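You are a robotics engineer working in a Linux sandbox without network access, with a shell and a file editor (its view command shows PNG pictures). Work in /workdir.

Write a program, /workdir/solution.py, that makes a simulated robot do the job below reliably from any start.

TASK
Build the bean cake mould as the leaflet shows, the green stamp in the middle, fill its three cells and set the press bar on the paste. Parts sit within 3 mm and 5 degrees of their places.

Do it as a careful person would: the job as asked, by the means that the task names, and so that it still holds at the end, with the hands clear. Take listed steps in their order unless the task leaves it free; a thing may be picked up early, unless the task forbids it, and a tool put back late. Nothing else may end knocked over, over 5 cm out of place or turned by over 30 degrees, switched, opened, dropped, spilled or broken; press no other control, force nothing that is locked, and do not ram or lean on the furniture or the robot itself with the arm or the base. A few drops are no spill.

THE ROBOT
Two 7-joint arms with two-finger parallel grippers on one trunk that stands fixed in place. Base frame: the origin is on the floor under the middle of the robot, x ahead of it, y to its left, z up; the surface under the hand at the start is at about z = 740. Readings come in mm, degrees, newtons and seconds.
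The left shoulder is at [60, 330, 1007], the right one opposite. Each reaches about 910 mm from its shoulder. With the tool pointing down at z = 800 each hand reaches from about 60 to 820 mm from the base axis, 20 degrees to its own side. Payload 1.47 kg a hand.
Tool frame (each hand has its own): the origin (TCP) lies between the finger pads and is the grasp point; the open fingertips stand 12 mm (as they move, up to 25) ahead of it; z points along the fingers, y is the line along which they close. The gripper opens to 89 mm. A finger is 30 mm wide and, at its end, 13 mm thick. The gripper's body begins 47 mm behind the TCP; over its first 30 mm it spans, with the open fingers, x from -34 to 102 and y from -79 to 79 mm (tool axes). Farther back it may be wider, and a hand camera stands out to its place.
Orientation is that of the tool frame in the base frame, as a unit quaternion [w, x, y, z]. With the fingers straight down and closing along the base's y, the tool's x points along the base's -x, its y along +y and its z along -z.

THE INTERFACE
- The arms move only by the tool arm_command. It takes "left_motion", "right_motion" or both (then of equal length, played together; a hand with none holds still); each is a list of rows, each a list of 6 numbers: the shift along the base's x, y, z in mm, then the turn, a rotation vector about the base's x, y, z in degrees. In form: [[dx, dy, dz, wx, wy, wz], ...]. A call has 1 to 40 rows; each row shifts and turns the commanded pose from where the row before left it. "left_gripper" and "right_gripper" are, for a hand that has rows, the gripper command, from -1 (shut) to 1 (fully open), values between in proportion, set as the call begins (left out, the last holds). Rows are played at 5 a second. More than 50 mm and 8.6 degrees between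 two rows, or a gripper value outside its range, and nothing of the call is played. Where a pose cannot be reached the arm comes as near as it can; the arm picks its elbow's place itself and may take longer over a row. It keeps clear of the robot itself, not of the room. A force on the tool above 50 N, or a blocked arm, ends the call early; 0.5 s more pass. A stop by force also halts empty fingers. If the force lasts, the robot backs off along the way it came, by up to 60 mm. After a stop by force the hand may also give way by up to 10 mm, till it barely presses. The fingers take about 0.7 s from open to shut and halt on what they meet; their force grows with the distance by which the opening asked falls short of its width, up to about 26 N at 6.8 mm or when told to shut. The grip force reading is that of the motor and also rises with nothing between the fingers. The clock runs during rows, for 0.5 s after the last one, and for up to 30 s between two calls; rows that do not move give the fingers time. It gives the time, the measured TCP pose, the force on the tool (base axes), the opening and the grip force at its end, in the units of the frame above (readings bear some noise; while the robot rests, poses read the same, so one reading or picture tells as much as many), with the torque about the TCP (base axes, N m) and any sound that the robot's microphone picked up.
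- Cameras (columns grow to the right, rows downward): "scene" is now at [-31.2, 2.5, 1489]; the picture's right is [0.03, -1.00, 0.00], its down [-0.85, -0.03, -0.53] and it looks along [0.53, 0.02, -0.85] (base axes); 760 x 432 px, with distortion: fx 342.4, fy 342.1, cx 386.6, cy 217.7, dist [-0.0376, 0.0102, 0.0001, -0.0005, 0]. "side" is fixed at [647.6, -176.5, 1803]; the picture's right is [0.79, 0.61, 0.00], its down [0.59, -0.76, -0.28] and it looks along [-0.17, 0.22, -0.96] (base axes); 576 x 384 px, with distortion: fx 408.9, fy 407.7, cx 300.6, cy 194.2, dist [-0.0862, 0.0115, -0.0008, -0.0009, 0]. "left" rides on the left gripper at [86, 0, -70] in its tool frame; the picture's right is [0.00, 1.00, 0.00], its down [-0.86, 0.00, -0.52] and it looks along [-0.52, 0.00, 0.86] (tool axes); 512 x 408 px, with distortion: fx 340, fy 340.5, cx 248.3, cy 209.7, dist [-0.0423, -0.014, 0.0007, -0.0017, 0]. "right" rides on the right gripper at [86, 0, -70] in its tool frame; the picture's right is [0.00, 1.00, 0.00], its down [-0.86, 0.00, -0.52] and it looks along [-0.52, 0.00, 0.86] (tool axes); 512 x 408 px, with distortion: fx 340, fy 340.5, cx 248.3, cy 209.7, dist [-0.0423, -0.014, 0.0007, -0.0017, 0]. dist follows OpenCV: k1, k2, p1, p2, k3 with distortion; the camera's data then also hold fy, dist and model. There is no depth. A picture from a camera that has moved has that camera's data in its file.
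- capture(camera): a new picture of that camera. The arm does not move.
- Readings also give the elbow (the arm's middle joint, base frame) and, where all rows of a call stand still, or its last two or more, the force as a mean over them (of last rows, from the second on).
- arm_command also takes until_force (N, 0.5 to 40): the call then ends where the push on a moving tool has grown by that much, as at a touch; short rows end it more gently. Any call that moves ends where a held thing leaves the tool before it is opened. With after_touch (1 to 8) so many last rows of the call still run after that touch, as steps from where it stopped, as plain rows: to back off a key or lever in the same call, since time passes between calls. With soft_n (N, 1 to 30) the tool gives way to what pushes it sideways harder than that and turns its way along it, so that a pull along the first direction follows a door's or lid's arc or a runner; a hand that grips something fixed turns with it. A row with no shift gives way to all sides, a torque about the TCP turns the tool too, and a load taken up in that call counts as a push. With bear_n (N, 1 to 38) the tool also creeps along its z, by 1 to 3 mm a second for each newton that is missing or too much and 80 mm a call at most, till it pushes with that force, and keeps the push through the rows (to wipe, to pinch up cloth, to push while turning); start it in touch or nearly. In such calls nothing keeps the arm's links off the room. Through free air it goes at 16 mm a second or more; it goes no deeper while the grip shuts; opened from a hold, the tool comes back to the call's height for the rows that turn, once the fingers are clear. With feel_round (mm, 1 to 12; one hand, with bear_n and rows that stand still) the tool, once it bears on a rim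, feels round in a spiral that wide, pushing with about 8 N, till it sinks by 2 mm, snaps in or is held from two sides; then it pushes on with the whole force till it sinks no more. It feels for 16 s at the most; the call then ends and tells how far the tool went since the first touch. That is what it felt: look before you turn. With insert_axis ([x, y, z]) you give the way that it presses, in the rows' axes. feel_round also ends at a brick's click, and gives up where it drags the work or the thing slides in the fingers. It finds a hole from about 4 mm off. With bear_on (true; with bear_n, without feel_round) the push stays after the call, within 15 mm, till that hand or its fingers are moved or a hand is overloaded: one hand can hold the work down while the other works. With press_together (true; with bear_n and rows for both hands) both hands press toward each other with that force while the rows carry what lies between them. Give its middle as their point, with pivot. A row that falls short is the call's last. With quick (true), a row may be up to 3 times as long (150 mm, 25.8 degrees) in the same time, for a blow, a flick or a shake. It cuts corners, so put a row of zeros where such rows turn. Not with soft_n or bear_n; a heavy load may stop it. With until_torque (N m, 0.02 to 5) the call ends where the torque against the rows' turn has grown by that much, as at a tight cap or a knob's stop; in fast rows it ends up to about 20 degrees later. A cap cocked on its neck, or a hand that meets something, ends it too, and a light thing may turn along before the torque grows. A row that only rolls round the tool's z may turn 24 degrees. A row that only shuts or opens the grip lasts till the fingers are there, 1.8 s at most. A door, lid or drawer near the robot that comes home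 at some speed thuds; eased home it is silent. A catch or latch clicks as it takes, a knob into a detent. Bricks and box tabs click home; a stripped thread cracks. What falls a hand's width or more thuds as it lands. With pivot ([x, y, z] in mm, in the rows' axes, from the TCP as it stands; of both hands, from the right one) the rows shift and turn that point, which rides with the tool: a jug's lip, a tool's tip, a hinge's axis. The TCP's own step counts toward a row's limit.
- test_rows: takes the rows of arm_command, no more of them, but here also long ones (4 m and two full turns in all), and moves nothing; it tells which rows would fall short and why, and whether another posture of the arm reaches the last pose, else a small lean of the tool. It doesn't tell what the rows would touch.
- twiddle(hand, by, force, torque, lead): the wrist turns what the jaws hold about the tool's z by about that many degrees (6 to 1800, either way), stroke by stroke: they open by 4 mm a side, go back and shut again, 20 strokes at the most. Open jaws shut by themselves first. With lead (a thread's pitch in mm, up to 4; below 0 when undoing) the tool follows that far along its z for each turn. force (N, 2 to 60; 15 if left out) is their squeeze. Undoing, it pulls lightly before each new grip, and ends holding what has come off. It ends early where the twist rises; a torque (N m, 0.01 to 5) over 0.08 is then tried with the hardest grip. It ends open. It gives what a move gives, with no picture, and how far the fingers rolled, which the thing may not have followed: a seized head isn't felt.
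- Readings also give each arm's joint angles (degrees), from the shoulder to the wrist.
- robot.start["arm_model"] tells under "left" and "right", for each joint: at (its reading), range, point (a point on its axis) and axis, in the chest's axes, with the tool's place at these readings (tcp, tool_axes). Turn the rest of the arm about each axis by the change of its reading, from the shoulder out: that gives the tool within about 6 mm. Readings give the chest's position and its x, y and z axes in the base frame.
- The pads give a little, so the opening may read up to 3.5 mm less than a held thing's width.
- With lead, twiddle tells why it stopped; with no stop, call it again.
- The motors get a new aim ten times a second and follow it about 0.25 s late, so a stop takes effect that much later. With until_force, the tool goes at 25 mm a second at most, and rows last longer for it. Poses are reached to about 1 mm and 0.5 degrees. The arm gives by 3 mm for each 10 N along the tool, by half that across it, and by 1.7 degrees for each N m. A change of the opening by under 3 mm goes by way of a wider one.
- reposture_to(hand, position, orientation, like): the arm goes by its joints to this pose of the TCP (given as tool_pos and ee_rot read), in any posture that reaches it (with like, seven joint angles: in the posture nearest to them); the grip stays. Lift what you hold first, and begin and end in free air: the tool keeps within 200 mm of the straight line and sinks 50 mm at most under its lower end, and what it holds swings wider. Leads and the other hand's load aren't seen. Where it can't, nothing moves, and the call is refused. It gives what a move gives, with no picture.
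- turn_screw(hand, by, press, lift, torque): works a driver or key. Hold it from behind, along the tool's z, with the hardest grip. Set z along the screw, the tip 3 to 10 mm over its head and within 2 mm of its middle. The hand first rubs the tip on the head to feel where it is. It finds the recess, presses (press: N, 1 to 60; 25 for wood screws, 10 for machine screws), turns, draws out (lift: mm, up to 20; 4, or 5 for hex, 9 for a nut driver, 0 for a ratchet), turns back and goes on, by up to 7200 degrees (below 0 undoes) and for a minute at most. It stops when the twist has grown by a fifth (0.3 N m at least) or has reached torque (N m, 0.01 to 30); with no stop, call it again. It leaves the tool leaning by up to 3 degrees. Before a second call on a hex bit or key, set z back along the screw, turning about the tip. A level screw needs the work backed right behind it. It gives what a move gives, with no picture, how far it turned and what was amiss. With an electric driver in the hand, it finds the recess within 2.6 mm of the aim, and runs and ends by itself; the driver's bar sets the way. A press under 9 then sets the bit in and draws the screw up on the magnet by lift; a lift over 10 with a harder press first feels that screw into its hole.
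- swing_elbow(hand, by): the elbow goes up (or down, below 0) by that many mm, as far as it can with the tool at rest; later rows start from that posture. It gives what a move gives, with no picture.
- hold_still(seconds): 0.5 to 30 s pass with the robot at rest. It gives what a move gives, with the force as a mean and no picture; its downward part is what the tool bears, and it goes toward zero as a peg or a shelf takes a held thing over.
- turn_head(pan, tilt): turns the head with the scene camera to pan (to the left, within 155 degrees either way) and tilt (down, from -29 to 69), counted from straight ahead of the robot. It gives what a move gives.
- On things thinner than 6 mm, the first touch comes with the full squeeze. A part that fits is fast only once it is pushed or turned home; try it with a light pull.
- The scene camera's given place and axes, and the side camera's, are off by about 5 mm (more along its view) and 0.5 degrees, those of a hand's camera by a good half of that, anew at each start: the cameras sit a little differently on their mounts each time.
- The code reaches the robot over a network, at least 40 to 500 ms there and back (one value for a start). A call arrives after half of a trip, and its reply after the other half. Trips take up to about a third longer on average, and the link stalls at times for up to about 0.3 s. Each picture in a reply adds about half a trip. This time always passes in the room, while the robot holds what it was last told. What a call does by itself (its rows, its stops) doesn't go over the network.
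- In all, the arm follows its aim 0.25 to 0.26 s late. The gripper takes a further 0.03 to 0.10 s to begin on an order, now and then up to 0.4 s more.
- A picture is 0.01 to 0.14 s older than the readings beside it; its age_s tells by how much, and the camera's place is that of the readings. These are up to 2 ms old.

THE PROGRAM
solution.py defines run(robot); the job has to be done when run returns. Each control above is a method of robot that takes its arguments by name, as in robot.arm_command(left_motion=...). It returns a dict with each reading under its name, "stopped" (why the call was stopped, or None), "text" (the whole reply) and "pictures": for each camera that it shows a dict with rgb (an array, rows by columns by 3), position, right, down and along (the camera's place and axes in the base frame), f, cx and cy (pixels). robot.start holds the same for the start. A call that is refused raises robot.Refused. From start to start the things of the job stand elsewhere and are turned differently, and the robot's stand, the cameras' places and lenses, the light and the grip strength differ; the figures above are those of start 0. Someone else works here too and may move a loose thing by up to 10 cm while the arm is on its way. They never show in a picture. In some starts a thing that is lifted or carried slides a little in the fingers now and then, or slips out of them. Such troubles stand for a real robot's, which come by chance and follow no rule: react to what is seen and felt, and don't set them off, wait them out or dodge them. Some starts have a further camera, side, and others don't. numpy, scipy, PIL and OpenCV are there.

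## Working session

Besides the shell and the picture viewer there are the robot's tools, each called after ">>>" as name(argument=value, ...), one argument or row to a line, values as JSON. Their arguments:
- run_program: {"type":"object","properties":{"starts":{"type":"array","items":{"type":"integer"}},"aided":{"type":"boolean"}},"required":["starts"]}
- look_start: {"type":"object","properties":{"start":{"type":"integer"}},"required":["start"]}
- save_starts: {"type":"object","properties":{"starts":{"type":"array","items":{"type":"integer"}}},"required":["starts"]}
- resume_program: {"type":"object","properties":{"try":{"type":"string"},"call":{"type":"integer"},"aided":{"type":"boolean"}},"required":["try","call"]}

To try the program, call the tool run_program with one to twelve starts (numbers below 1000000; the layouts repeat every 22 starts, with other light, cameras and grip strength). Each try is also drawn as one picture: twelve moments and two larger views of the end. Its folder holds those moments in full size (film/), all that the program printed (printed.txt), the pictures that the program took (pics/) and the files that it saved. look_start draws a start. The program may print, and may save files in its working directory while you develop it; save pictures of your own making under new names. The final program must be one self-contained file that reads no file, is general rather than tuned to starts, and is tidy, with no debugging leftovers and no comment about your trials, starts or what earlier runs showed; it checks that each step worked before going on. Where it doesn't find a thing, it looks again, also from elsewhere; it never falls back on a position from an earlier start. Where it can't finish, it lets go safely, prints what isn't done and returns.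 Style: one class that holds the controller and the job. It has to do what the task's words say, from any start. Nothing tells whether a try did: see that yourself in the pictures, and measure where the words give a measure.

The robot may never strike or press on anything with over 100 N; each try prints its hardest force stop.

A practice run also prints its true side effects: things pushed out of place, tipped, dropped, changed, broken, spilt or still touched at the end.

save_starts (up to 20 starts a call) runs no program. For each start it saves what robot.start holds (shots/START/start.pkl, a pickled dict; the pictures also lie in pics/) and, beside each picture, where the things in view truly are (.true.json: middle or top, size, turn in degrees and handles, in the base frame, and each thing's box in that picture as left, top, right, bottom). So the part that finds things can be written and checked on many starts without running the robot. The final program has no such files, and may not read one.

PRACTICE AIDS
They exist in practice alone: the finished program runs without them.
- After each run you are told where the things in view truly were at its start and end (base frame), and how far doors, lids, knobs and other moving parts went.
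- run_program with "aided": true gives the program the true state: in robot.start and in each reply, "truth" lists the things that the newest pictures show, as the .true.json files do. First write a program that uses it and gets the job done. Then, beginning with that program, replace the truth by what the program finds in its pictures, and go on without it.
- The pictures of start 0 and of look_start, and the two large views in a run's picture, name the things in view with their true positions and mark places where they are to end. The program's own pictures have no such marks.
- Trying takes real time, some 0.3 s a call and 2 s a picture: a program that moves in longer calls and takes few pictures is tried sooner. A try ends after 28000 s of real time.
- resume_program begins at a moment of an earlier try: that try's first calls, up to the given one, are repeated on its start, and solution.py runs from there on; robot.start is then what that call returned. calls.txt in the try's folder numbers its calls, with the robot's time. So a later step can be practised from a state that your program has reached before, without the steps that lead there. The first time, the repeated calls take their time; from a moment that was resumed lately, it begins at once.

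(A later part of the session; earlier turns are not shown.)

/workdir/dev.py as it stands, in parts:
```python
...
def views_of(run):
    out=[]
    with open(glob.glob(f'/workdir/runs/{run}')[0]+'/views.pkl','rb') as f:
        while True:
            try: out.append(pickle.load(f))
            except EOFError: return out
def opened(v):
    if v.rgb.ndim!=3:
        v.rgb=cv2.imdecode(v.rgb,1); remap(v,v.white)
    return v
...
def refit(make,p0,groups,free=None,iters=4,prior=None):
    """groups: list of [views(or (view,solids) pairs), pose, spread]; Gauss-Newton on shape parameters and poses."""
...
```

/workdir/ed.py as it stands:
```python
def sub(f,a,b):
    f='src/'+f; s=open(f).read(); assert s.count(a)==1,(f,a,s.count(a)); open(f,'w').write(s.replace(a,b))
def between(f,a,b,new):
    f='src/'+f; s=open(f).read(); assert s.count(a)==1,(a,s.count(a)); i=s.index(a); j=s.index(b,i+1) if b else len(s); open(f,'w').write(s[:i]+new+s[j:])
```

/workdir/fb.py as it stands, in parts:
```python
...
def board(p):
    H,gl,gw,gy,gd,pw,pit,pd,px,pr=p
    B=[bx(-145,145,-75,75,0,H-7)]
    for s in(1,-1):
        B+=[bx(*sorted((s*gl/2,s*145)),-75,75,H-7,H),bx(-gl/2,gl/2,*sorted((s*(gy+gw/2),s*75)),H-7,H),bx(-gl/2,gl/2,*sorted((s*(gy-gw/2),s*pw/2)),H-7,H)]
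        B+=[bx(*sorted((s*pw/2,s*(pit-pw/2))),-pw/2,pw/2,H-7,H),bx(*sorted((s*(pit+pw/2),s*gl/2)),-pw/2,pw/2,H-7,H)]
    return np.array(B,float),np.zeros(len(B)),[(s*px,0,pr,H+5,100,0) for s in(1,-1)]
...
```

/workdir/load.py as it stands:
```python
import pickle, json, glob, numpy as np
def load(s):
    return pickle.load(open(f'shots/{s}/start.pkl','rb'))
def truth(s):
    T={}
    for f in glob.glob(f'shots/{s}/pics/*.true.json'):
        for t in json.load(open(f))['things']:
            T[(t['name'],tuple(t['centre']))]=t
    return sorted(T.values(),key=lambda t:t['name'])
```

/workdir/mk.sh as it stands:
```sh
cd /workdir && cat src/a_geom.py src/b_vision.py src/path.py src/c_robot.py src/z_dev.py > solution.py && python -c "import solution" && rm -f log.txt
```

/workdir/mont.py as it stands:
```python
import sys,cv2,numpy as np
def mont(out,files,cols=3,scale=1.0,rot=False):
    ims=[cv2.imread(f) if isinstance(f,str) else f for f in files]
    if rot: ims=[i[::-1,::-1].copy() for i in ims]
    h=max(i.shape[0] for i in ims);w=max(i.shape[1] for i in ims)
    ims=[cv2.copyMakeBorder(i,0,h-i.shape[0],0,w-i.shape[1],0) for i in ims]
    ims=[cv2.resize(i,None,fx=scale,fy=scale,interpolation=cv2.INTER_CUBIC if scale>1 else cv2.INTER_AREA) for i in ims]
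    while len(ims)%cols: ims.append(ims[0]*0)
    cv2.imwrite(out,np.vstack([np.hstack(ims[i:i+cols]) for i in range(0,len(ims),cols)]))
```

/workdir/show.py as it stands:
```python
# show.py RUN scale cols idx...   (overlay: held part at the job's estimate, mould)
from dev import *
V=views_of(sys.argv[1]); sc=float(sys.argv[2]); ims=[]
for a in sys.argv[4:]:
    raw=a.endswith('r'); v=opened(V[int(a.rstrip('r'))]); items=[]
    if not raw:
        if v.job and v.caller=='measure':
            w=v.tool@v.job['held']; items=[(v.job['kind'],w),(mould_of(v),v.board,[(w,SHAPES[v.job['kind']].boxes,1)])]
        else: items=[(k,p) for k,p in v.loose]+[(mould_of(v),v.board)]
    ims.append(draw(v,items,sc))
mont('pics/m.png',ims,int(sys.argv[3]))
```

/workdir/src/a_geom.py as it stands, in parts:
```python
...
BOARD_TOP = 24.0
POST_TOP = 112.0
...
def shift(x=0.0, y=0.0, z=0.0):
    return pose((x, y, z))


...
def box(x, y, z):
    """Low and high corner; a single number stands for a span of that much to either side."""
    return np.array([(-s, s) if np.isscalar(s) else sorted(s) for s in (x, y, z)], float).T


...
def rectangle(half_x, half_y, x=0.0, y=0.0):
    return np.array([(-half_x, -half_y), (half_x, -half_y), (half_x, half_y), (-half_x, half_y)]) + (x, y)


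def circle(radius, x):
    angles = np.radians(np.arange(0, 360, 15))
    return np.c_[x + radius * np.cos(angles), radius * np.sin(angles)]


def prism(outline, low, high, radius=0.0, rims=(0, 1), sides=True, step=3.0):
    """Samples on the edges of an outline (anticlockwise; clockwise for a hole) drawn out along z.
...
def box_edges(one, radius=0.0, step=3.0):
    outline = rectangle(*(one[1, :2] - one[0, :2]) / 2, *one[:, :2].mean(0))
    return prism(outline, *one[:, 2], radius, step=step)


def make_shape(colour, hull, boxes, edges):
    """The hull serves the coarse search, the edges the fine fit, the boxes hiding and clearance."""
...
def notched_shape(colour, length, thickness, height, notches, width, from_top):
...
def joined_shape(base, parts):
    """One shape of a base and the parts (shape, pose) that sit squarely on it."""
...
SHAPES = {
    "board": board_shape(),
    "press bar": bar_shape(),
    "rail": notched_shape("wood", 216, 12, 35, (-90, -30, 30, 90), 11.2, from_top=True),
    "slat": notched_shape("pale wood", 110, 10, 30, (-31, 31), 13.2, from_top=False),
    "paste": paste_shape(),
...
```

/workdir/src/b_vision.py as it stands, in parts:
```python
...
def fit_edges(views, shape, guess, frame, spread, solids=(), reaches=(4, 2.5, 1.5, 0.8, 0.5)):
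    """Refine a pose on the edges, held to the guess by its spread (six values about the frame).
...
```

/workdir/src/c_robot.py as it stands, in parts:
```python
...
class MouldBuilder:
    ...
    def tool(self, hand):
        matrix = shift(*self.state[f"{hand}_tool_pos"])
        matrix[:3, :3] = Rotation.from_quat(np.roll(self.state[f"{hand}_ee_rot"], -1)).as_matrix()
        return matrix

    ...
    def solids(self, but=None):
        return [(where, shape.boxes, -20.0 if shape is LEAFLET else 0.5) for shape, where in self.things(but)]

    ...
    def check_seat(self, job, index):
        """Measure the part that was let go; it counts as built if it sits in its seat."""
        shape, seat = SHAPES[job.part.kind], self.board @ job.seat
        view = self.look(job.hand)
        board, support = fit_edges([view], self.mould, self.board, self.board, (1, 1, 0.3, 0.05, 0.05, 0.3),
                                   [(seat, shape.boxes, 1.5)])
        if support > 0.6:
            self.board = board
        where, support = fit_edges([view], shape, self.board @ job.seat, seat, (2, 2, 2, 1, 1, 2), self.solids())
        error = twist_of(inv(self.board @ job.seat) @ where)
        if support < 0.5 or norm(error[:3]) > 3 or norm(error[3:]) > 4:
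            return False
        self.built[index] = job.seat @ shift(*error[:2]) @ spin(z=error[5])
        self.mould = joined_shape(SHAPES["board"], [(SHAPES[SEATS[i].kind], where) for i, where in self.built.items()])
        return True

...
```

View /workdir/pics/m.png

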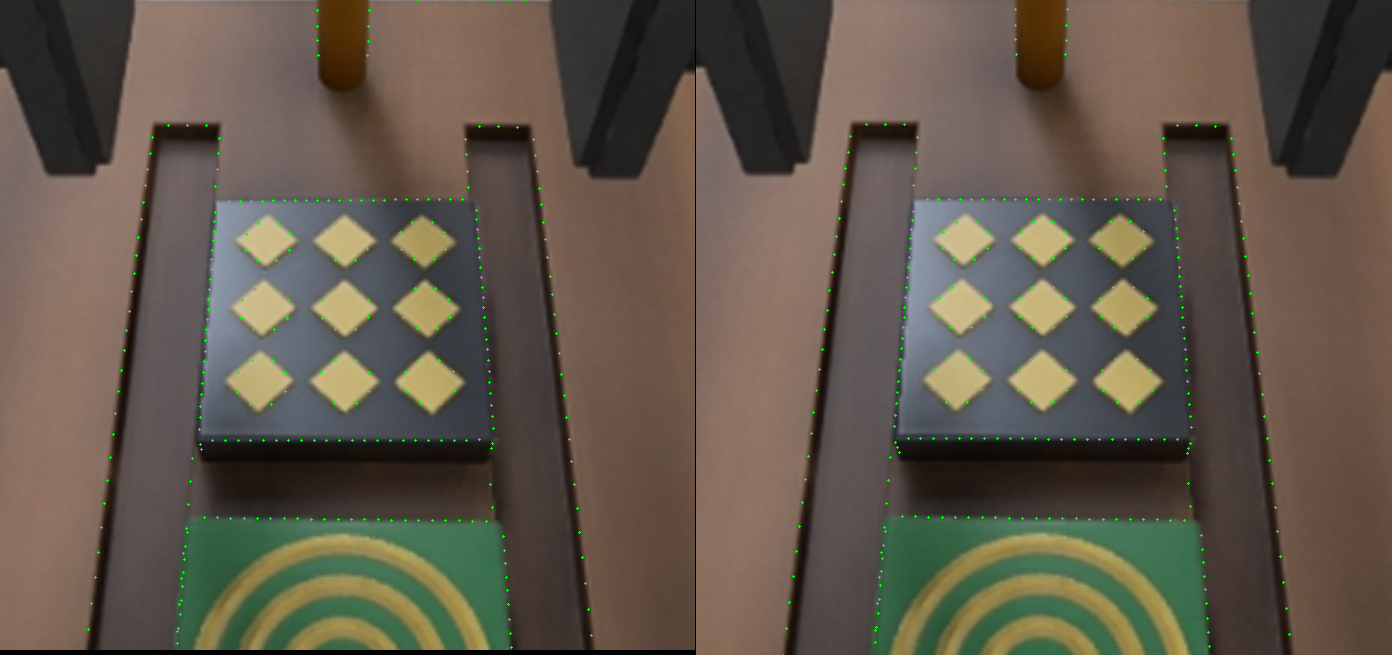

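```bash
cd /workdir && python3 - <<'E'
from ed import *
sub('c_robot.py','seat, (2, 2, 2, 1, 1, 2), self.solids())','seat, (2, 2, 0.1, 0.1, 0.1, 2), self.solids(),\n                                   reaches=(2.5, 1.5, 0.8, 0.5))')
E
sh mk.sh
```

```text
(no output)
```

>>> run_program(
  starts=[8],
  aided=true,
)

```text
start 8: the program ran to its end; ended at 633 s after 393 calls; force stops 0; side effects: none; picture: runs/013_start8/film.png
truly, at the start (base frame, mm): mould board middle [521.0, 24.0, 796.0], turned -92.0 degrees; mould rail middle [468.0, 313.0, 757.0], turned -103.0 degrees; mould rail middle [529.0, 378.0, 757.0], turned -94.0 degrees; cross slat middle [829.0, 399.0, 755.0], turned 171.0 degrees; cross slat middle [650.0, 383.0, 755.0], turned -104.0 degrees; cross slat middle [691.0, 174.0, 755.0], turned 172.0 degrees; cross slat middle [712.0, 246.0, 755.0], turned 179.0 degrees; flower stamp middle [483.0, -296.0, 748.0], turned -175.0 degrees; ring stamp middle [489.0, -192.0, 748.0], turned -14.0 degrees; lattice stamp middle [491.0, -376.0, 748.0], turned 176.0 degrees; bean paste block middle [705.0, -386.0, 757.0], turned 40.0 degrees; bean paste block middle [827.0, -259.0, 757.0], turned 25.0 degrees; bean paste block middle [742.0, -237.0, 757.0], turned -167.0 degrees; press bar middle [702.0, -1.0, 765.0], turned -95.0 degrees; paste tray middle [609.0, -270.0, 744.0], turned -90.0 degrees
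truly, at the end (base frame, mm): mould board middle [519.0, 21.0, 796.0], turned -92.0 degrees; mould rail middle [488.0, 22.0, 778.0], turned -92.0 degrees; mould rail middle [550.0, 20.0, 778.0], turned -92.0 degrees; cross slat middle [518.0, -9.0, 781.0], turned 178.0 degrees; cross slat middle [522.0, 111.0, 781.0], turned 178.0 degrees; cross slat middle [520.0, 51.0, 781.0], turned 178.0 degrees; cross slat middle [517.0, -69.0, 781.0], turned 178.0 degrees; flower stamp middle [521.0, 81.0, 769.0], turned 178.0 degrees; ring stamp middle [519.0, 21.0, 769.0], turned -2.0 degrees; lattice stamp middle [518.0, -39.0, 769.0], turned 178.0 degrees; bean paste block middle [519.0, 25.0, 793.0], turned 88.0 degrees; bean paste block middle [517.0, -39.0, 793.0], turned 89.0 degrees; bean paste block middle [522.0, 81.0, 793.0], turned -92.0 degrees; press bar middle [519.0, 21.0, 835.0], turned -92.0 degrees; ribbed tin middle [524.0, -630.0, 759.0], turned -90.0 degrees
```

```bash
cd /workdir; sed -n '/TAKE rail/,$p' runs/013_start8/log.txt | cut -c1-200 | sed 's/| held/|h/; s/| board/|b/; s/| land/|l/; s/right joints allow.*\] | the//; s/left joints allow[^|]*| the//'
```

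```text
TAKE rail left #131 v40 t=201 at 529 377 740 86 cost 2.0 tilt 0 cant 0 cam 86 -> 88
  refind True 1.6 -0.5 -0.0 -0.1 sup 0.94
  refind True -0.5 -0.1 -0.1 0.0 sup 0.91
  refind True 0.2 0.0 -0.0 0.0 sup 0.82
  took True #142 v43 open 11.9 held -0.3 0.0 0.4 0.0 0.0 0.0
  meas #146 v44 off 0.4 0.8 104.0 0.1 0.1 -0.5 |h -0.6 0.4 1.2 0.0 -0.3 -0.0 sup 0.92x2 |b -0.9 1.0 0.2 0.3 0.98 |l 0.1 -1.8 -0.0 0.2 F -1 1 -1
  meas #148 v45 off -0.5 -0.7 19.0 0.2 0.1 -0.1 |h -0.6 0.4 1.2 0.0 -0.2 0.0 sup 0.92x2 |b -0.0 0.1 0.1 0.1 0.94 |l -0.3 -0.9 1.0 0.0 F 0 0 -0
  meas #150 v46 off -0.4 0.4 7.3 0.2 0.1 -0.2 |h -0.6 0.3 1.2 0.1 -0.2 0.0 sup 0.93x2 |b 0.1 -0.4 0.2 0.0 0.93 |l -0.1 -0.6 0.5 0.1 F -1 -0 -1
  meas #153 v47 off -0.5 -0.1 0.5 0.1 1.3 -0.2 |h -0.3 0.4 1.2 0.1 -0.9 0.1 sup 0.96x2 |b -0.2 0.1 0.0 -0.0 0.96 |l 0.1 -0.1 0.1 0.2 F -1 1 1
  SEATED #156 v48 1.0 0.1 -0.1 sup 0.96 0.94
TAKE rail left #156 v48 t=236 at 467 313 740 76 cost 2.3 tilt 0 cant 0 cam 76 -> 88
  refind True 0.9 -0.6 -0.0 0.0 sup 0.97
  refind True -0.1 0.2 -0.1 0.0 sup 0.92
  refind True -0.5 -0.1 -0.0 0.0 sup 0.89
  took True #165 v51 open 11.9 held -1.9 0.0 0.7 0.0 0.0 0.0
  meas #169 v52 off 0.2 -2.4 103.6 -0.1 -0.1 -0.1 |h -1.2 0.4 1.2 -0.0 -0.1 -0.0 sup 0.93x2 |b -0.4 0.2 -0.8 0.1 0.93 |l -1.1 1.4 1.4 0.1 F 0 -0 -0
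  meas #171 v53 off 3.0 1.7 19.9 -0.0 -0.5 -0.1 |h -1.4 0.4 1.1 -0.0 0.3 -0.0 sup 0.92x2 |b -0.7 -0.2 -0.4 -0.0 0.72 |l 1.1 0.0 0.6 0.1 F 0 1 -1
  meas #173 v54 off 0.0 1.5 6.8 0.2 -0.2 -0.1 |h -1.4 0.5 1.1 0.0 0.3 -0.0 sup 0.95x2 |b 0.1 -0.1 0.1 0.0 0.81 |l 0.5 -0.2 1.3 0.1 F 0 -1 -2
  meas #176 v55 off -1.5 -0.7 2.0 0.2 1.0 -0.3 |h -1.2 0.4 1.2 0.0 -0.2 0.0 sup 0.96x2 |b 0.1 -0.1 0.2 0.0 0.74 |l -0.4 1.2 0.2 0.2 F -0 1 1
  #177 arm_command:  left tool went since the first touch: [-2.4, 2.0, -0.4] | stopped in row 5 (left hand): it sank and bears again
  meas #178 v56 off 0.1 -0.2 1.6 -1.4 0.9 -0.1 |h -1.2 0.4 1.1 0.0 -0.1 0.0 sup 0.97x2 |b 0.1 1.0 0.3 -0.1 0.79 |l -0.1 -0.6 -0.1 -0.1 F 0 0 1
  meas #180 v57 off -1.1 0.9 8.7 0.1 0.0 0.1 |h -1.3 0.5 1.1 0.0 0.0 -0.0 sup 0.94x2 |b 0.0 -0.2 -0.4 -0.0 0.82 |l -0.8 -0.6 -0.3 0.0 F 0 -0 -1
  meas #183 v58 off 0.4 -0.7 -0.6 0.1 -0.2 -0.1 |h -1.3 0.4 1.1 0.0 0.1 0.0 sup 0.94x2 |b 0.0 0.2 0.4 0.0 0.80 |l 0.3 0.8 0.2 -0.0 F 0 0 0
  SEATED #186 v59 0.4 -0.3 0.0 sup 0.90 0.91
TAKE slat left #186 v59 t=276 at 649 382 740 76 cost 31.2 tilt 24 cant 0 cam -104 -> 178
  refind True -0.0 -0.1 0.0 -0.0 sup 0.83
  refind True 0.0 0.0 -0.0 0.1 sup 0.81
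  refind True 0.4 -0.0 -0.0 -0.1 sup 0.95
  took True #195 v62 open 10.1 held -0.6 0.0 -0.2 0.0 -0.0 0.0
  meas #199 v63 off 1.2 0.2 103.7 0.3 -0.0 0.3 |h -1.2 0.5 0.8 0.0 0.1 -0.4 sup 1.00x2 |b 0.4 0.2 0.6 0.1 0.88 |l 0.4 0.0 0.1 -0.1 F -1 -0 -1
  meas #201 v64 off 1.1 0.1 46.2 0.2 -0.2 0.0 |h -1.1 0.5 0.9 0.0 -0.1 -0.4 sup 1.00x2 |b -0.1 0.4 -0.0 -0.1 0.91 |l 0.3 -0.0 -1.2 -0.0 F 1 0 -0
  meas #203 v65 off 0.7 -0.1 33.1 0.2 -0.3 0.1 |h -1.0 0.5 0.8 0.0 -0.3 -0.4 sup 1.00x2 |b 0.0 0.0 -0.2 -0.1 0.84 |l -0.5 -0.1 -0.2 -0.1 F -1 -0 1
  meas #206 v66 off 0.3 0.1 -0.4 0.2 -0.4 -0.0 |h -0.6 0.5 0.4 0.0 -0.8 -0.3 sup 1.00x2 |b -0.6 0.1 -0.7 0.1 0.77 |l 0.5 -0.6 -1.3 -0.3 F -0 2 0
  SEATED #209 v67 0.1 -0.3 -0.1 sup 0.84 0.82
TAKE slat left #209 v67 t=319 at 711 246 740 -1 cost 35.0 tilt 24 cant 0 cam -1 -> -2
  refind True -0.1 0.7 -0.0 -0.0 sup 0.83
  refind True 0.8 -0.4 -0.0 -0.1 sup 0.90
  refind True 0.4 -0.1 -0.0 0.1 sup 1.00
  took True #219 v70 open 9.9 held 0.5 0.0 -0.0 -0.0 -0.0 -0.0
  meas #223 v71 off 0.6 0.1 99.6 0.0 -0.2 0.2 |h 0.4 0.4 1.2 -0.0 0.1 0.0 sup 1.00x2 |b 0.6 -0.4 0.4 0.0 0.85 |l -0.3 -1.0 -0.8 -0.3 F 0 -0 0
  meas #225 v72 off -0.5 -0.9 44.8 0.1 -0.5 0.1 |h 0.6 0.4 1.3 -0.0 0.2 0.0 sup 1.00x2 |b 0.1 -0.3 -0.1 0.1 0.80 |l -0.3 -0.1 0.2 -0.2 F 0 0 -0
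  meas #227 v73 off -1.0 -0.1 31.9 0.0 -0.2 0.2 |h 0.6 0.4 1.3 -0.0 0.3 0.0 sup 1.00x2 |b -0.1 0.3 0.1 -0.1 0.85 |l -1.4 -0.3 0.6 -0.1 F 1 -1 -0
  meas #230 v74 off 0.3 0.2 -1.5 -0.1 -0.9 0.0 |h 0.3 0.4 1.5 -0.0 0.8 -0.0 sup 1.00x2 |b 0.2 0.2 -0.4 0.0 0.81 |l 0.8 -0.4 -1.0 -0.0 F -1 -2 1
  SEATED #233 v75 -0.3 0.5 -0.1 sup 0.88 0.82
TAKE slat left #233 v75 t=363 at 690 173 740 -8 cost 1.2 tilt 0 cant 0 cam -8 -> -2
  refind True 0.8 0.4 -0.0 0.1 sup 0.92
  refind True -0.2 -0.0 -0.0 0.0 sup 0.85
  refind True 0.2 -0.3 -0.0 -0.0 sup 0.95
  took True #243 v78 open 10.0 held -0.2 0.0 0.0 0.0 0.0 0.0
  meas #247 v79 off -0.5 0.1 100.0 0.0 0.2 -0.1 |h 0.3 0.4 0.4 0.0 -0.3 0.0 sup 0.97x2 |b -0.1 0.3 -1.2 -0.0 0.83 |l -0.7 -0.3 -0.0 0.1 F -0 -0 0
  meas #249 v80 off -0.1 -0.6 46.2 -0.0 -0.1 0.1 |h 0.2 0.5 0.5 0.0 -0.2 -0.2 sup 0.94x2 |b -0.1 -0.1 0.0 -0.0 0.84 |l -0.0 0.2 -1.4 0.1 F 0 -0 -1
  meas #251 v81 off -0.3 0.7 34.0 0.1 -0.1 0.1 |h 0.3 0.6 0.5 0.1 -0.3 -0.2 sup 0.98x2 |b -0.2 0.2 -0.0 0.0 0.80 |l -0.5 -0.7 -0.9 -0.1 F -1 -0 -0
  meas #254 v82 off 1.0 -0.7 12.3 0.1 -0.1 0.0 |h 0.3 0.5 0.4 0.1 -0.3 -0.1 sup 0.98x2 |b 0.0 -0.0 0.0 -0.0 0.59 |l 1.2 0.5 -0.1 -0.1 F 0 1 0
  meas #256 v83 off -0.1 0.4 -0.0 -0.3 0.1 0.2 |h 0.1 0.5 0.5 0.1 -0.3 -0.1 sup 0.99x2 |b 0.3 0.2 -0.7 0.1 0.62 |l -0.3 0.4 -0.2 0.0 F 2 -3 5
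  SEATED #259 v84 -0.1 0.7 -0.1 sup 0.74 0.70
TAKE slat left #259 v84 t=411 at 828 397 740 171 cost 15.5 tilt 18 cant 0 cam -9 -> -2
  refind True -0.2 -0.8 -0.0 0.2 sup 0.83
  refind True -1.3 0.1 -0.0 -0.1 sup 0.83
  refind True -3.8 -0.1 -0.0 0.2 sup 0.94
  took True #269 v87 open 10.1 held -0.2 0.0 0.7 0.0 -0.0 0.0
  meas #273 v88 off 4.6 1.2 100.2 0.1 -0.2 0.0 |h -4.3 0.4 0.6 0.0 -0.0 0.0 sup 1.00x47 |b -0.3 0.0 0.6 0.0 0.92 |l 0.7 1.2 -0.5 -0.1 F 0 -0 -0
  meas #275 v89 off 2.0 -0.4 45.8 -0.0 -0.3 0.1 |h -4.1 0.4 0.6 0.0 -0.2 -0.0 sup 1.00x2 |b -0.1 -0.5 0.1 -0.1 0.82 |l 0.3 0.5 -0.8 0.0 F 0 -0 -1
  meas #277 v90 off 0.9 -0.3 34.9 -0.0 -0.2 0.1 |h -4.2 0.4 0.5 0.0 -0.2 -0.0 sup 1.00x2 |b 0.1 0.3 -0.1 0.0 0.84 |l 0.4 0.1 -1.7 -0.1 F 0 0 -1
  meas #280 v91 off -0.1 0.1 13.0 0.0 0.1 -0.0 |h -4.1 0.4 0.3 0.0 -0.2 0.0 sup 0.99x2 |b -1.0 -0.1 -1.0 0.0 0.73 |l 1.1 1.2 0.4 -0.0 F -1 -1 -1
  #281 arm_command:  left tool went since the first touch: [-0.7, 0.5, -12.6] | stopped in row 5 (left hand): it sank and bears aga
  meas #282 v92 off -0.6 -0.6 -0.2 -0.2 0.5 0.1 |h -4.1 0.4 0.4 -0.0 -0.4 -0.0 sup 1.00x2 |b 0.3 -0.1 0.1 0.0 0.77 |l -0.4 -0.1 -0.0 -0.0 F -0 -0 0
  SEATED #285 v93 -0.4 0.0 0.1 sup 0.78 1.00
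TAKE paste right #285 v93 t=451 at 706 -387 737 40 cost 3.3 tilt 0 cant 0 cam 130 -> 178
  refind True 0.9 1.5 1.3 -0.2 sup 1.00
  refind True 0.1 -0.3 -0.1 -0.1 sup 1.00
  refind True -0.2 -0.2 0.4 -0.1 sup 0.98
  took True #297 v96 open 41.8 held -0.1 0.0 -0.6 0.0 0.0 0.0
  meas #301 v97 off 1.3 0.4 90.4 1.8 -0.1 -0.0 |h -0.3 0.3 -0.9 -0.0 1.4 0.1 sup 1.00x2 |b 1.4 -0.6 0.4 -0.2 0.81 |l -1.6 2.0 -0.2 0.1 F 1 -0 -1
  meas #303 v98 off -2.4 -1.0 34.8 0.4 -0.2 -0.0 |h -0.2 0.3 -0.9 -0.0 1.5 0.1 sup 1.00x2 |b -0.1 -0.1 -0.6 0.0 0.73 |l -1.9 -0.9 0.9 0.0 F -0 1 -1
  meas #305 v99 off -0.6 -0.7 21.8 0.2 -0.2 -0.1 |h -0.3 0.3 -0.8 -0.0 1.5 0.1 sup 1.00x2 |b -0.2 -0.2 -0.1 0.1 0.73 |l -2.0 -0.9 1.2 0.0 F -1 -0 0
  meas #308 v100 off 1.5 -4.0 9.8 -11.9 -0.0 -0.1 |h 5.2 0.2 -9.6 -0.0 -10.7 0.1 sup 0.76x47 |b 0.1 -0.1 -0.1 -0.0 0.72 |l -1.7 0.7 -3.0 0.1 F -1 -2 5
  meas #310 v101 off 4.6 -2.5 13.2 -14.7 -0.1 -0.1 |h 7.4 0.2 -12.9 0.0 -13.6 -0.3 sup 0.75x47 |b 0.3 -0.1 -0.0 -0.1 0.78 |l -0.4 0.4 -0.1 0.0 F -3 0 7
  meas #312 v102 off -0.1 4.5 9.2 9.4 -0.0 0.2 |h 2.6 0.3 -2.0 -0.0 -3.8 -0.0 sup 0.97x47 |b -0.1 0.2 0.4 0.1 0.71 |l -2.5 -1.0 1.7 -0.6 F 1 0 -0
  meas #315 v103 off 0.8 -1.4 1.6 0.4 -0.2 0.7 |h 2.0 0.3 -1.5 -0.0 -3.3 0.1 sup 0.79x47 |b 0.2 0.1 -0.5 -0.1 0.78 |l -2.6 -0.3 -0.0 -0.7 F 0 0 -0
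  meas #317 v104 off 4.4 -0.3 0.2 1.1 -0.1 -0.1 |h 1.6 0.2 -0.6 -0.0 -2.4 0.2 sup 0.79x47 |b -0.2 0.2 -0.1 -0.2 0.67 |l -0.3 0.1 -0.3 0.0 F -1 -0 4
  SEATED #320 v105 -1.9 0.5 0.0 sup 0.78 0.68
TAKE paste right #320 v105 t=533 at 742 -238 738 13 cost 5.0 tilt 0 cant 0 cam 13 -> 88
  refind True 0.1 0.6 -0.5 -0.2 sup 1.00
  refind True 0.4 0.0 0.6 0.0 sup 0.98
  refind True -0.2 -0.0 0.0 0.2 sup 1.00
  took True #329 v108 open 42.2 held -0.2 0.0 0.8 0.0 0.0 0.0
  meas #333 v109 off -1.0 -0.2 90.7 0.0 -0.1 -0.5 |h 0.1 0.3 0.4 -0.0 0.0 0.1 sup 1.00x2 |b 0.3 -0.3 -0.1 0.1 0.91 |l -0.9 -0.3 0.1 0.3 F -0 1 -0
  meas #335 v110 off -0.6 -0.3 34.4 -0.0 -0.3 0.1 |h -0.1 0.3 0.6 -0.0 0.2 0.1 sup 0.99x2 |b 0.1 -0.0 -0.0 -0.1 0.75 |l -1.4 -0.0 0.5 0.0 F 1 -0 -1
  meas #337 v111 off 1.4 -0.7 23.0 -0.2 0.2 -0.2 |h 0.0 0.2 0.5 -0.0 0.0 0.3 sup 0.95x2 |b -0.1 0.1 0.2 -0.0 0.79 |l 0.3 0.2 -0.0 -0.0 F 0 1 -1
  meas #340 v112 off -0.0 -0.4 -0.2 -0.0 0.0 -0.2 |h 0.2 0.2 0.4 -0.0 -0.1 0.3 sup 0.73x47 |b -0.3 -0.2 -0.3 0.2 0.72 |l -0.4 0.3 -2.3 0.0 F -2 -0 4
  SEATED #343 v113 0.1 -0.9 0.3 sup 0.85 1.00
TAKE paste right #343 v113 t=568 at 828 -260 738 25 cost 17.7 tilt 16 cant 0 cam 25 -> 88
  refind True 0.2 1.6 0.7 -0.6 sup 0.97
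  refind True -0.0 -0.5 0.4 -0.0 sup 0.99
  refind True 0.4 0.2 -0.1 0.1 sup 1.00
  took True #352 v116 open 42.1 held 1.6 0.0 -0.2 0.0 0.0 0.0
  meas #356 v117 off -0.5 -1.5 91.1 -0.1 0.3 -0.1 |h 1.6 0.3 -0.5 -0.0 -0.2 0.2 sup 0.97x2 |b -0.3 -0.5 0.3 -0.0 0.82 |l 0.0 1.2 -0.5 -0.1 F -0 1 -0
  meas #358 v118 off 0.8 0.4 34.8 -0.1 0.2 -0.3 |h 1.5 0.3 -0.5 -0.0 -0.1 0.3 sup 1.00x2 |b 0.4 -0.0 -0.1 0.0 0.78 |l 1.2 0.5 0.7 0.2 F -0 -0 -0
  meas #360 v119 off 0.2 -0.3 23.1 -0.0 0.2 0.1 |h 1.5 0.3 -0.5 -0.1 -0.1 0.3 sup 1.00x2 |b -0.3 -0.0 -0.2 -0.0 0.79 |l 0.5 0.7 0.2 -0.2 F 0 1 0
  meas #363 v120 off 0.8 0.2 -0.5 0.1 -0.6 0.3 |h 1.4 0.3 -0.7 -0.1 0.4 0.3 sup 0.95x2 |b -0.1 -0.1 -0.5 -0.1 0.73 |l 1.6 0.3 -1.7 -0.2 F -1 -1 4
  SEATED #366 v121 0.8 0.3 0.4 sup 0.79 1.00
TAKE press bar right #366 v121 t=599 at 701 -1 740 85 cost 6.8 tilt 10 cant 0 cam 85 -> 88
  refind True 1.9 -1.9 -0.0 -0.1 sup 0.88
  refind True -1.5 0.1 -0.0 0.1 sup 0.82
  refind True -0.2 0.1 -0.0 0.1 sup 0.76
  took True #376 v124 open 22.2 held 0.5 0.0 -0.2 -0.0 -0.0 0.0
  meas #380 v125 off 0.7 -2.1 55.9 0.2 -0.3 -0.2 |h 0.4 0.3 1.4 0.0 0.4 0.2 sup 0.95x2 |b 0.4 0.6 0.1 0.0 0.83 |l 0.9 1.1 -1.1 -0.0 F 1 -1 -1
  meas #382 v126 off 0.8 1.0 57.8 0.2 0.1 -0.2 |h 0.4 0.3 1.3 0.1 0.4 0.2 sup 0.98x2 |b -0.3 -0.2 0.2 0.0 0.83 |l 1.3 0.5 -0.8 0.2 F -0 -0 -2
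  meas #384 v127 off -0.4 0.2 47.0 0.1 0.1 -0.3 |h 0.4 0.3 1.3 0.1 0.5 0.3 sup 0.98x2 |b 0.3 -0.1 -0.2 -0.0 0.85 |l 1.1 0.7 -1.7 0.3 F -0 -0 -1
  meas #387 v128 off 0.1 -0.0 -1.5 0.2 0.1 0.0 |h 0.5 0.4 1.4 0.1 0.3 0.2 sup 0.95x2 |b -0.1 -0.3 0.2 -0.0 0.81 |l 0.7 1.1 -1.7 0.1 F 0 -1 1
  SEATED #390 v129 1.6 -0.2 -0.0 sup 0.87 0.90
```

View /workdir/runs/013_start8/film.png

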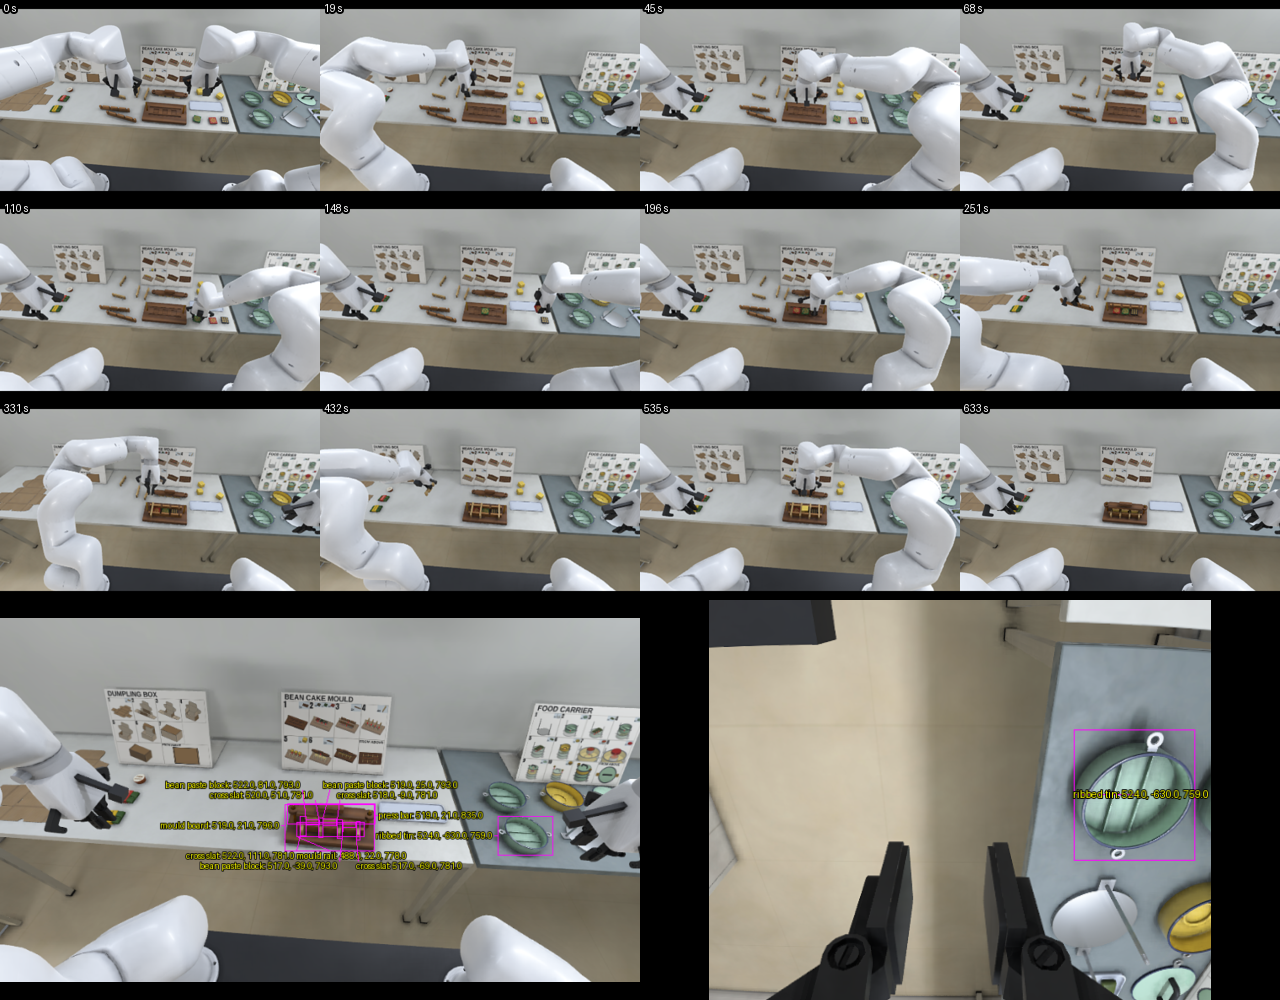

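```bash
cd /workdir && export OMP_NUM_THREADS=1; python3 show.py 013_start8 1 3 99 100 101 103 104 105
```

```text
(no output)
```

View /workdir/pics/m.png

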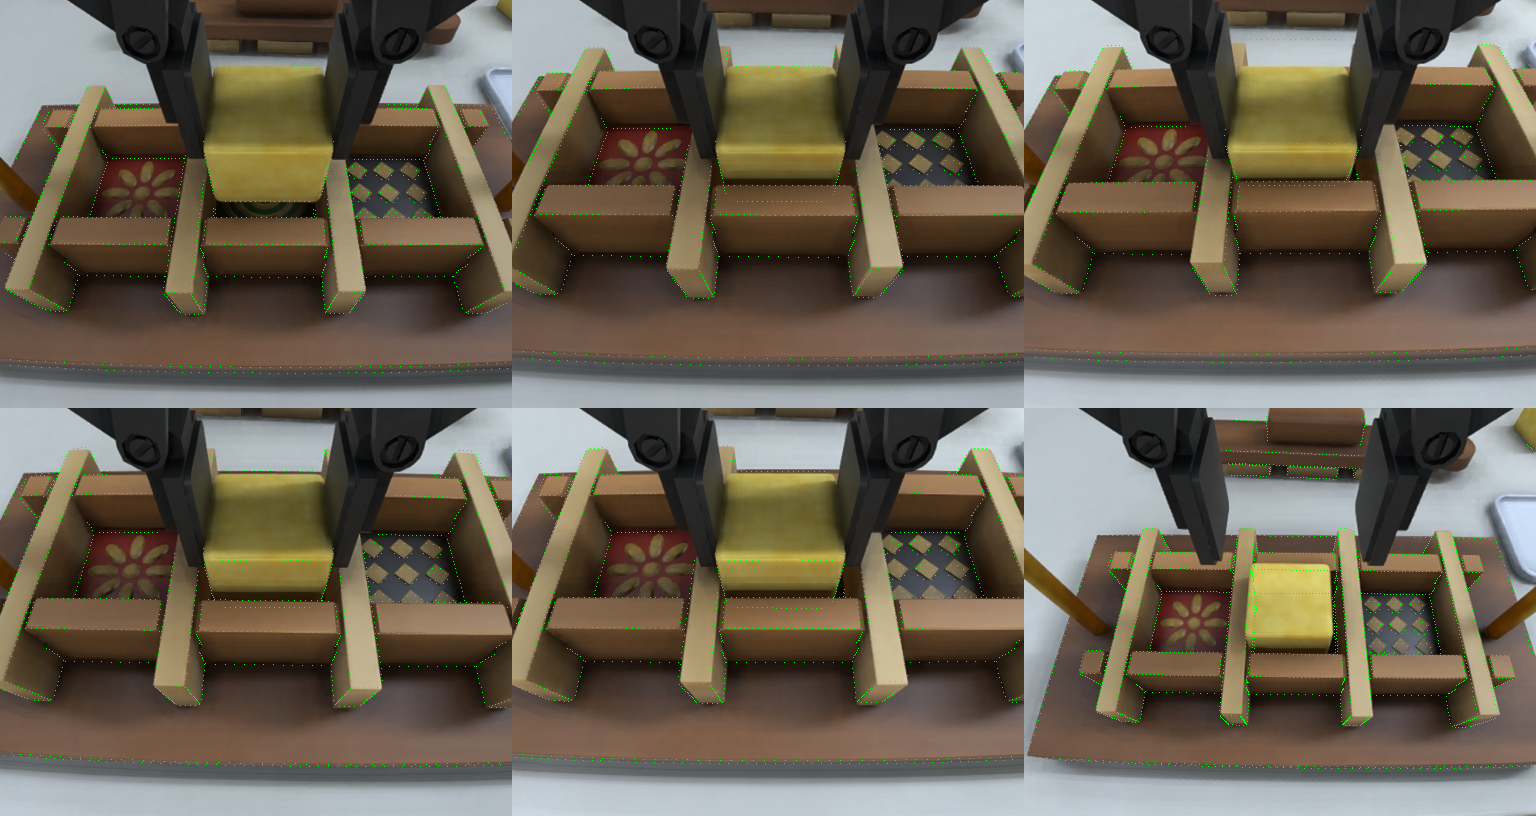

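```bash
cd /workdir && export OMP_NUM_THREADS=1; cat > t9.py <<'E'
from dev import *
V=views_of('013_start8')
print([(i,v.caller[:4]) for i,v in enumerate(V[:24])])
def make(hx,hy,r,gy,gw,gl,pk,px,pr):
    slab = box(hx, hy, (0, BOARD_TOP))
    hollows = [rectangle(pk, pk, x=x) for x in (-60, 0, 60)]
    hollows += [rectangle(gl, gw, y=y) for y in (-gy, gy)]
    edges = [box_edges(slab, r, step=4.07)]
    edges += [prism(hollow[::-1], 0, BOARD_TOP, rims=(1,), sides=False, step=4.07) for hollow in hollows]
    edges += [prism(circle(pr, x), BOARD_TOP + 3, 100, rims=(), step=4.0) for x in (-px, px)]
    posts = [box((x - 4.5, x + 4.5), 4.5, (BOARD_TOP, POST_TOP)) for x in (-122, 122)]
    return make_shape("wood", slab, [slab] + posts, edges)
G=[]
for i,v in enumerate(V[:24]):
    if v.caller=='look_from' and i in (1,2,3,4,8,9,10,11) or v.caller=='measure' and not v.built:
        v=opened(v); sol=[(v.tool@v.job['held'],SHAPES['red stamp'].boxes,2)] if v.job else []
        w,s=fit_edges([v],SHAPES['board'],V[20].board,V[20].board,(5,5,5,1,1,1),sol)
        G.append([[v],w,(5,5,5,1,1,1),sol])
for r0 in (0.5,2.0):
    print(*refit(make,(145,75,r0,31,6.75,108.75,18.75,122,5),G),sep='\n')
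E
python3 t9.py
```

```text
[(0, 'find'), (1, 'look'), (2, 'look'), (3, 'look'), (4, 'look'), (5, 'look'), (6, 'look'), (7, 'look'), (8, 'look'), (9, 'look'), (10, 'look'), (11, 'look'), (12, 'look'), (13, 'look'), (14, 'look'), (15, 'take'), (16, 'take'), (17, 'take'), (18, 'meas'), (19, 'meas'), (20, 'meas'), (21, 'meas'), (22, 'meas'), (23, 'chec')]
[144.78  74.82  -0.3   31.03   6.68 108.75  18.71 122.12   4.92]
[0.04 0.02 0.06 0.01 0.01 0.04 0.01 0.06 0.02]
[[1.   0.19]
 [1.   0.17]
 [0.99 0.21]
 [1.   0.14]
 [1.   0.16]
 [0.99 0.2 ]
 [1.   0.15]
 [0.99 0.18]
 [1.   0.21]
 [0.99 0.22]
 [0.95 0.21]
 [0.97 0.25]
 [0.87 0.23]]
[144.78  74.82  -0.29  31.03   6.68 108.75  18.71 122.13   4.92]
[0.04 0.02 0.06 0.01 0.01 0.04 0.01 0.06 0.02]
[[1.   0.18]
 [1.   0.17]
 [0.99 0.21]
 [1.   0.13]
 [1.   0.16]
 [1.   0.2 ]
 [1.   0.15]
 [0.99 0.18]
 [1.   0.21]
 [0.99 0.22]
 [0.95 0.22]
 [0.97 0.25]
 [0.87 0.23]]
```

```bash
cd /workdir && export OMP_NUM_THREADS=1; python3 show.py 013_start8 1.5 2 54 126 83 129
```

```text
(no output)
```

View /workdir/pics/m.png

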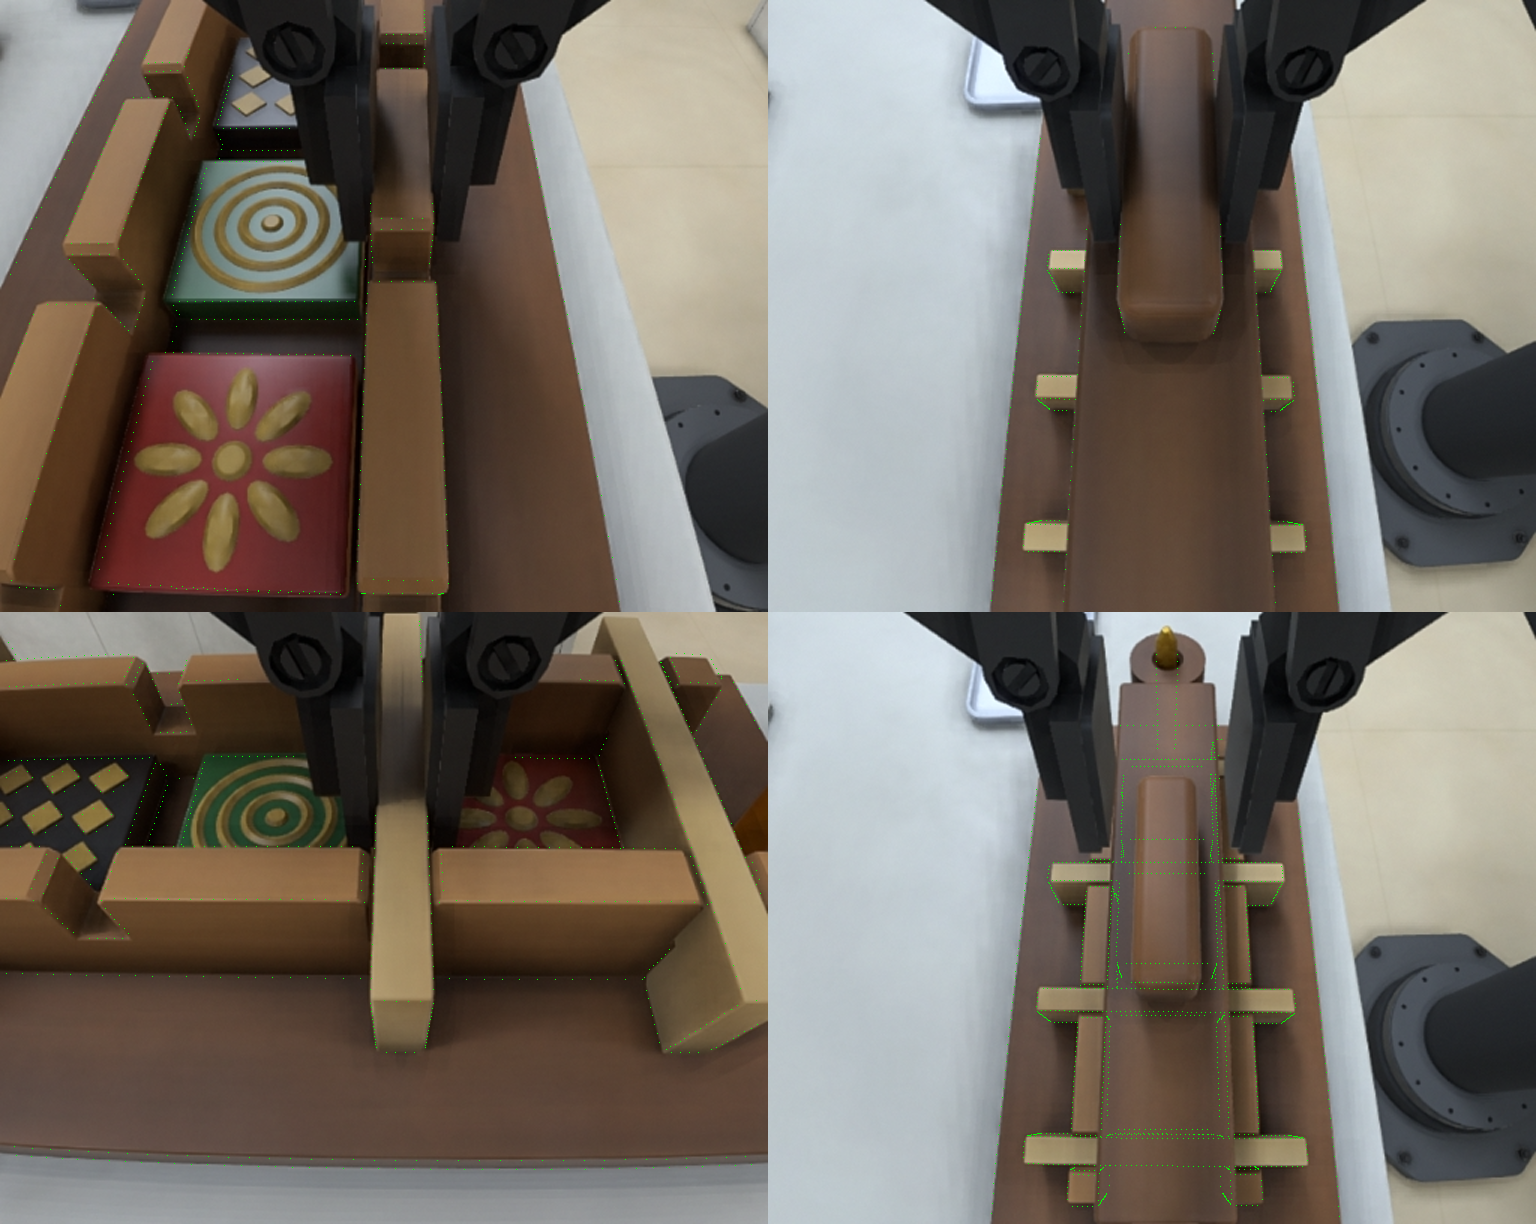

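```bash
cd /workdir && export OMP_NUM_THREADS=1; cat > t10.py <<'E'
from dev import *
V=views_of('013_start8')
def stamp(colour,h,lo,hi,top):
    plate=box(h,h,(lo,hi)); edges=[box_edges(plate,.8,step=2.13)]
    if colour=='black':
        diamond = 5.6 * np.array([(1, 0), (0, 1), (-1, 0), (0, -1)])
        edges+=[prism(diamond + place, hi, top, rims=(1,), sides=False) for place in product((-13.6, 0, 13.6), repeat=2)]
    return make_shape(colour,plate,[plate],edges)
def make(h,lo,hi,top,x0,y0,x1,y1,x2,y2):
    return joined_shape(SHAPES['board'],[(stamp(c,h,lo,hi,top),shift(x,y,21)) for c,x,y in (('green',x0,y0),('red',60+x1,y1),('black',-60+x2,y2))])
G=[]
for i in (40,44,45,46,47,48,52,53,54,55,59):
    v=opened(V[i]); sol=[]
    if v.caller=='measure': sol=[(v.tool@v.job['held'],SHAPES[v.job['kind']].boxes,2)]
    else: sol=[(v.board@v.job['seat'],SHAPES[v.job['kind']].boxes,2)]*(i>40)
    sol+=[(v.board@w,SHAPES['rail'].boxes,1) for k,w in v.built.items() if k>2]
    G.append([[v],v.board,(3,3,3,1,1,1),sol])
print(*refit(make,(23.5,4,13.2,14,0,0,0,0,0,0),G),sep='\n')
E
python3 t10.py
```

```text
[23.51  3.91 12.94 13.85  0.57 -0.06  0.7  -0.42  0.37 -0.  ]
[0.01 0.07 0.06 0.07 0.08 0.02 0.08 0.02 0.09 0.02]
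[[0.95 0.25]
 [0.99 0.18]
 [0.97 0.22]
 [0.99 0.23]
 [0.98 0.25]
 [1.   0.21]
 [0.96 0.28]
 [0.94 0.31]
 [0.96 0.3 ]
 [0.93 0.33]
 [0.96 0.26]]
```

```bash
cd /workdir && export OMP_NUM_THREADS=1; cat > t11.py <<'E'
from dev import *
V=views_of('013_start8')
R=(5,5,.002,.002,.002,5)
def groups(idx,dz=-0.7):
    G=[]
    for i in idx:
        v=opened(V[i]); w=v.job['pose'].copy(); w[2,3]=740.2+dz; G.append([[v],w,R,[]])
    return G
def paste(h,top,r):
    b=box(h,h,(0,top)); return make_shape('yellow',b,[b],[box_edges(b,r,step=2.13)])
print(*refit(paste,(21,34,3),groups((95,96,107,108,115,116))),sep='\n')
def rail(L,t,H,w): return notched_shape('wood',L,t,H,(-90,-30,30,90),w,True)
print(*refit(rail,(216,12,35,11.2),groups((42,43,50,51))),sep='\n')
def slat(L,t,H): return notched_shape('pale wood',L,t,H,(-31,31),13.2,False)
print(*refit(slat,(110,10,30),groups((61,62,69,70,77,78))),sep='\n')
E
python3 t11.py 2>&1 | grep -v '^ \[\|^\[\['
```

```text
[20.84 33.43  2.74]
[0.02 0.07 0.09]
[216.    11.96  34.52  11.33]
[300.     0.01   0.03   0.04]
[110.33   9.93  29.3 ]
[0.14 0.02 0.13]
```

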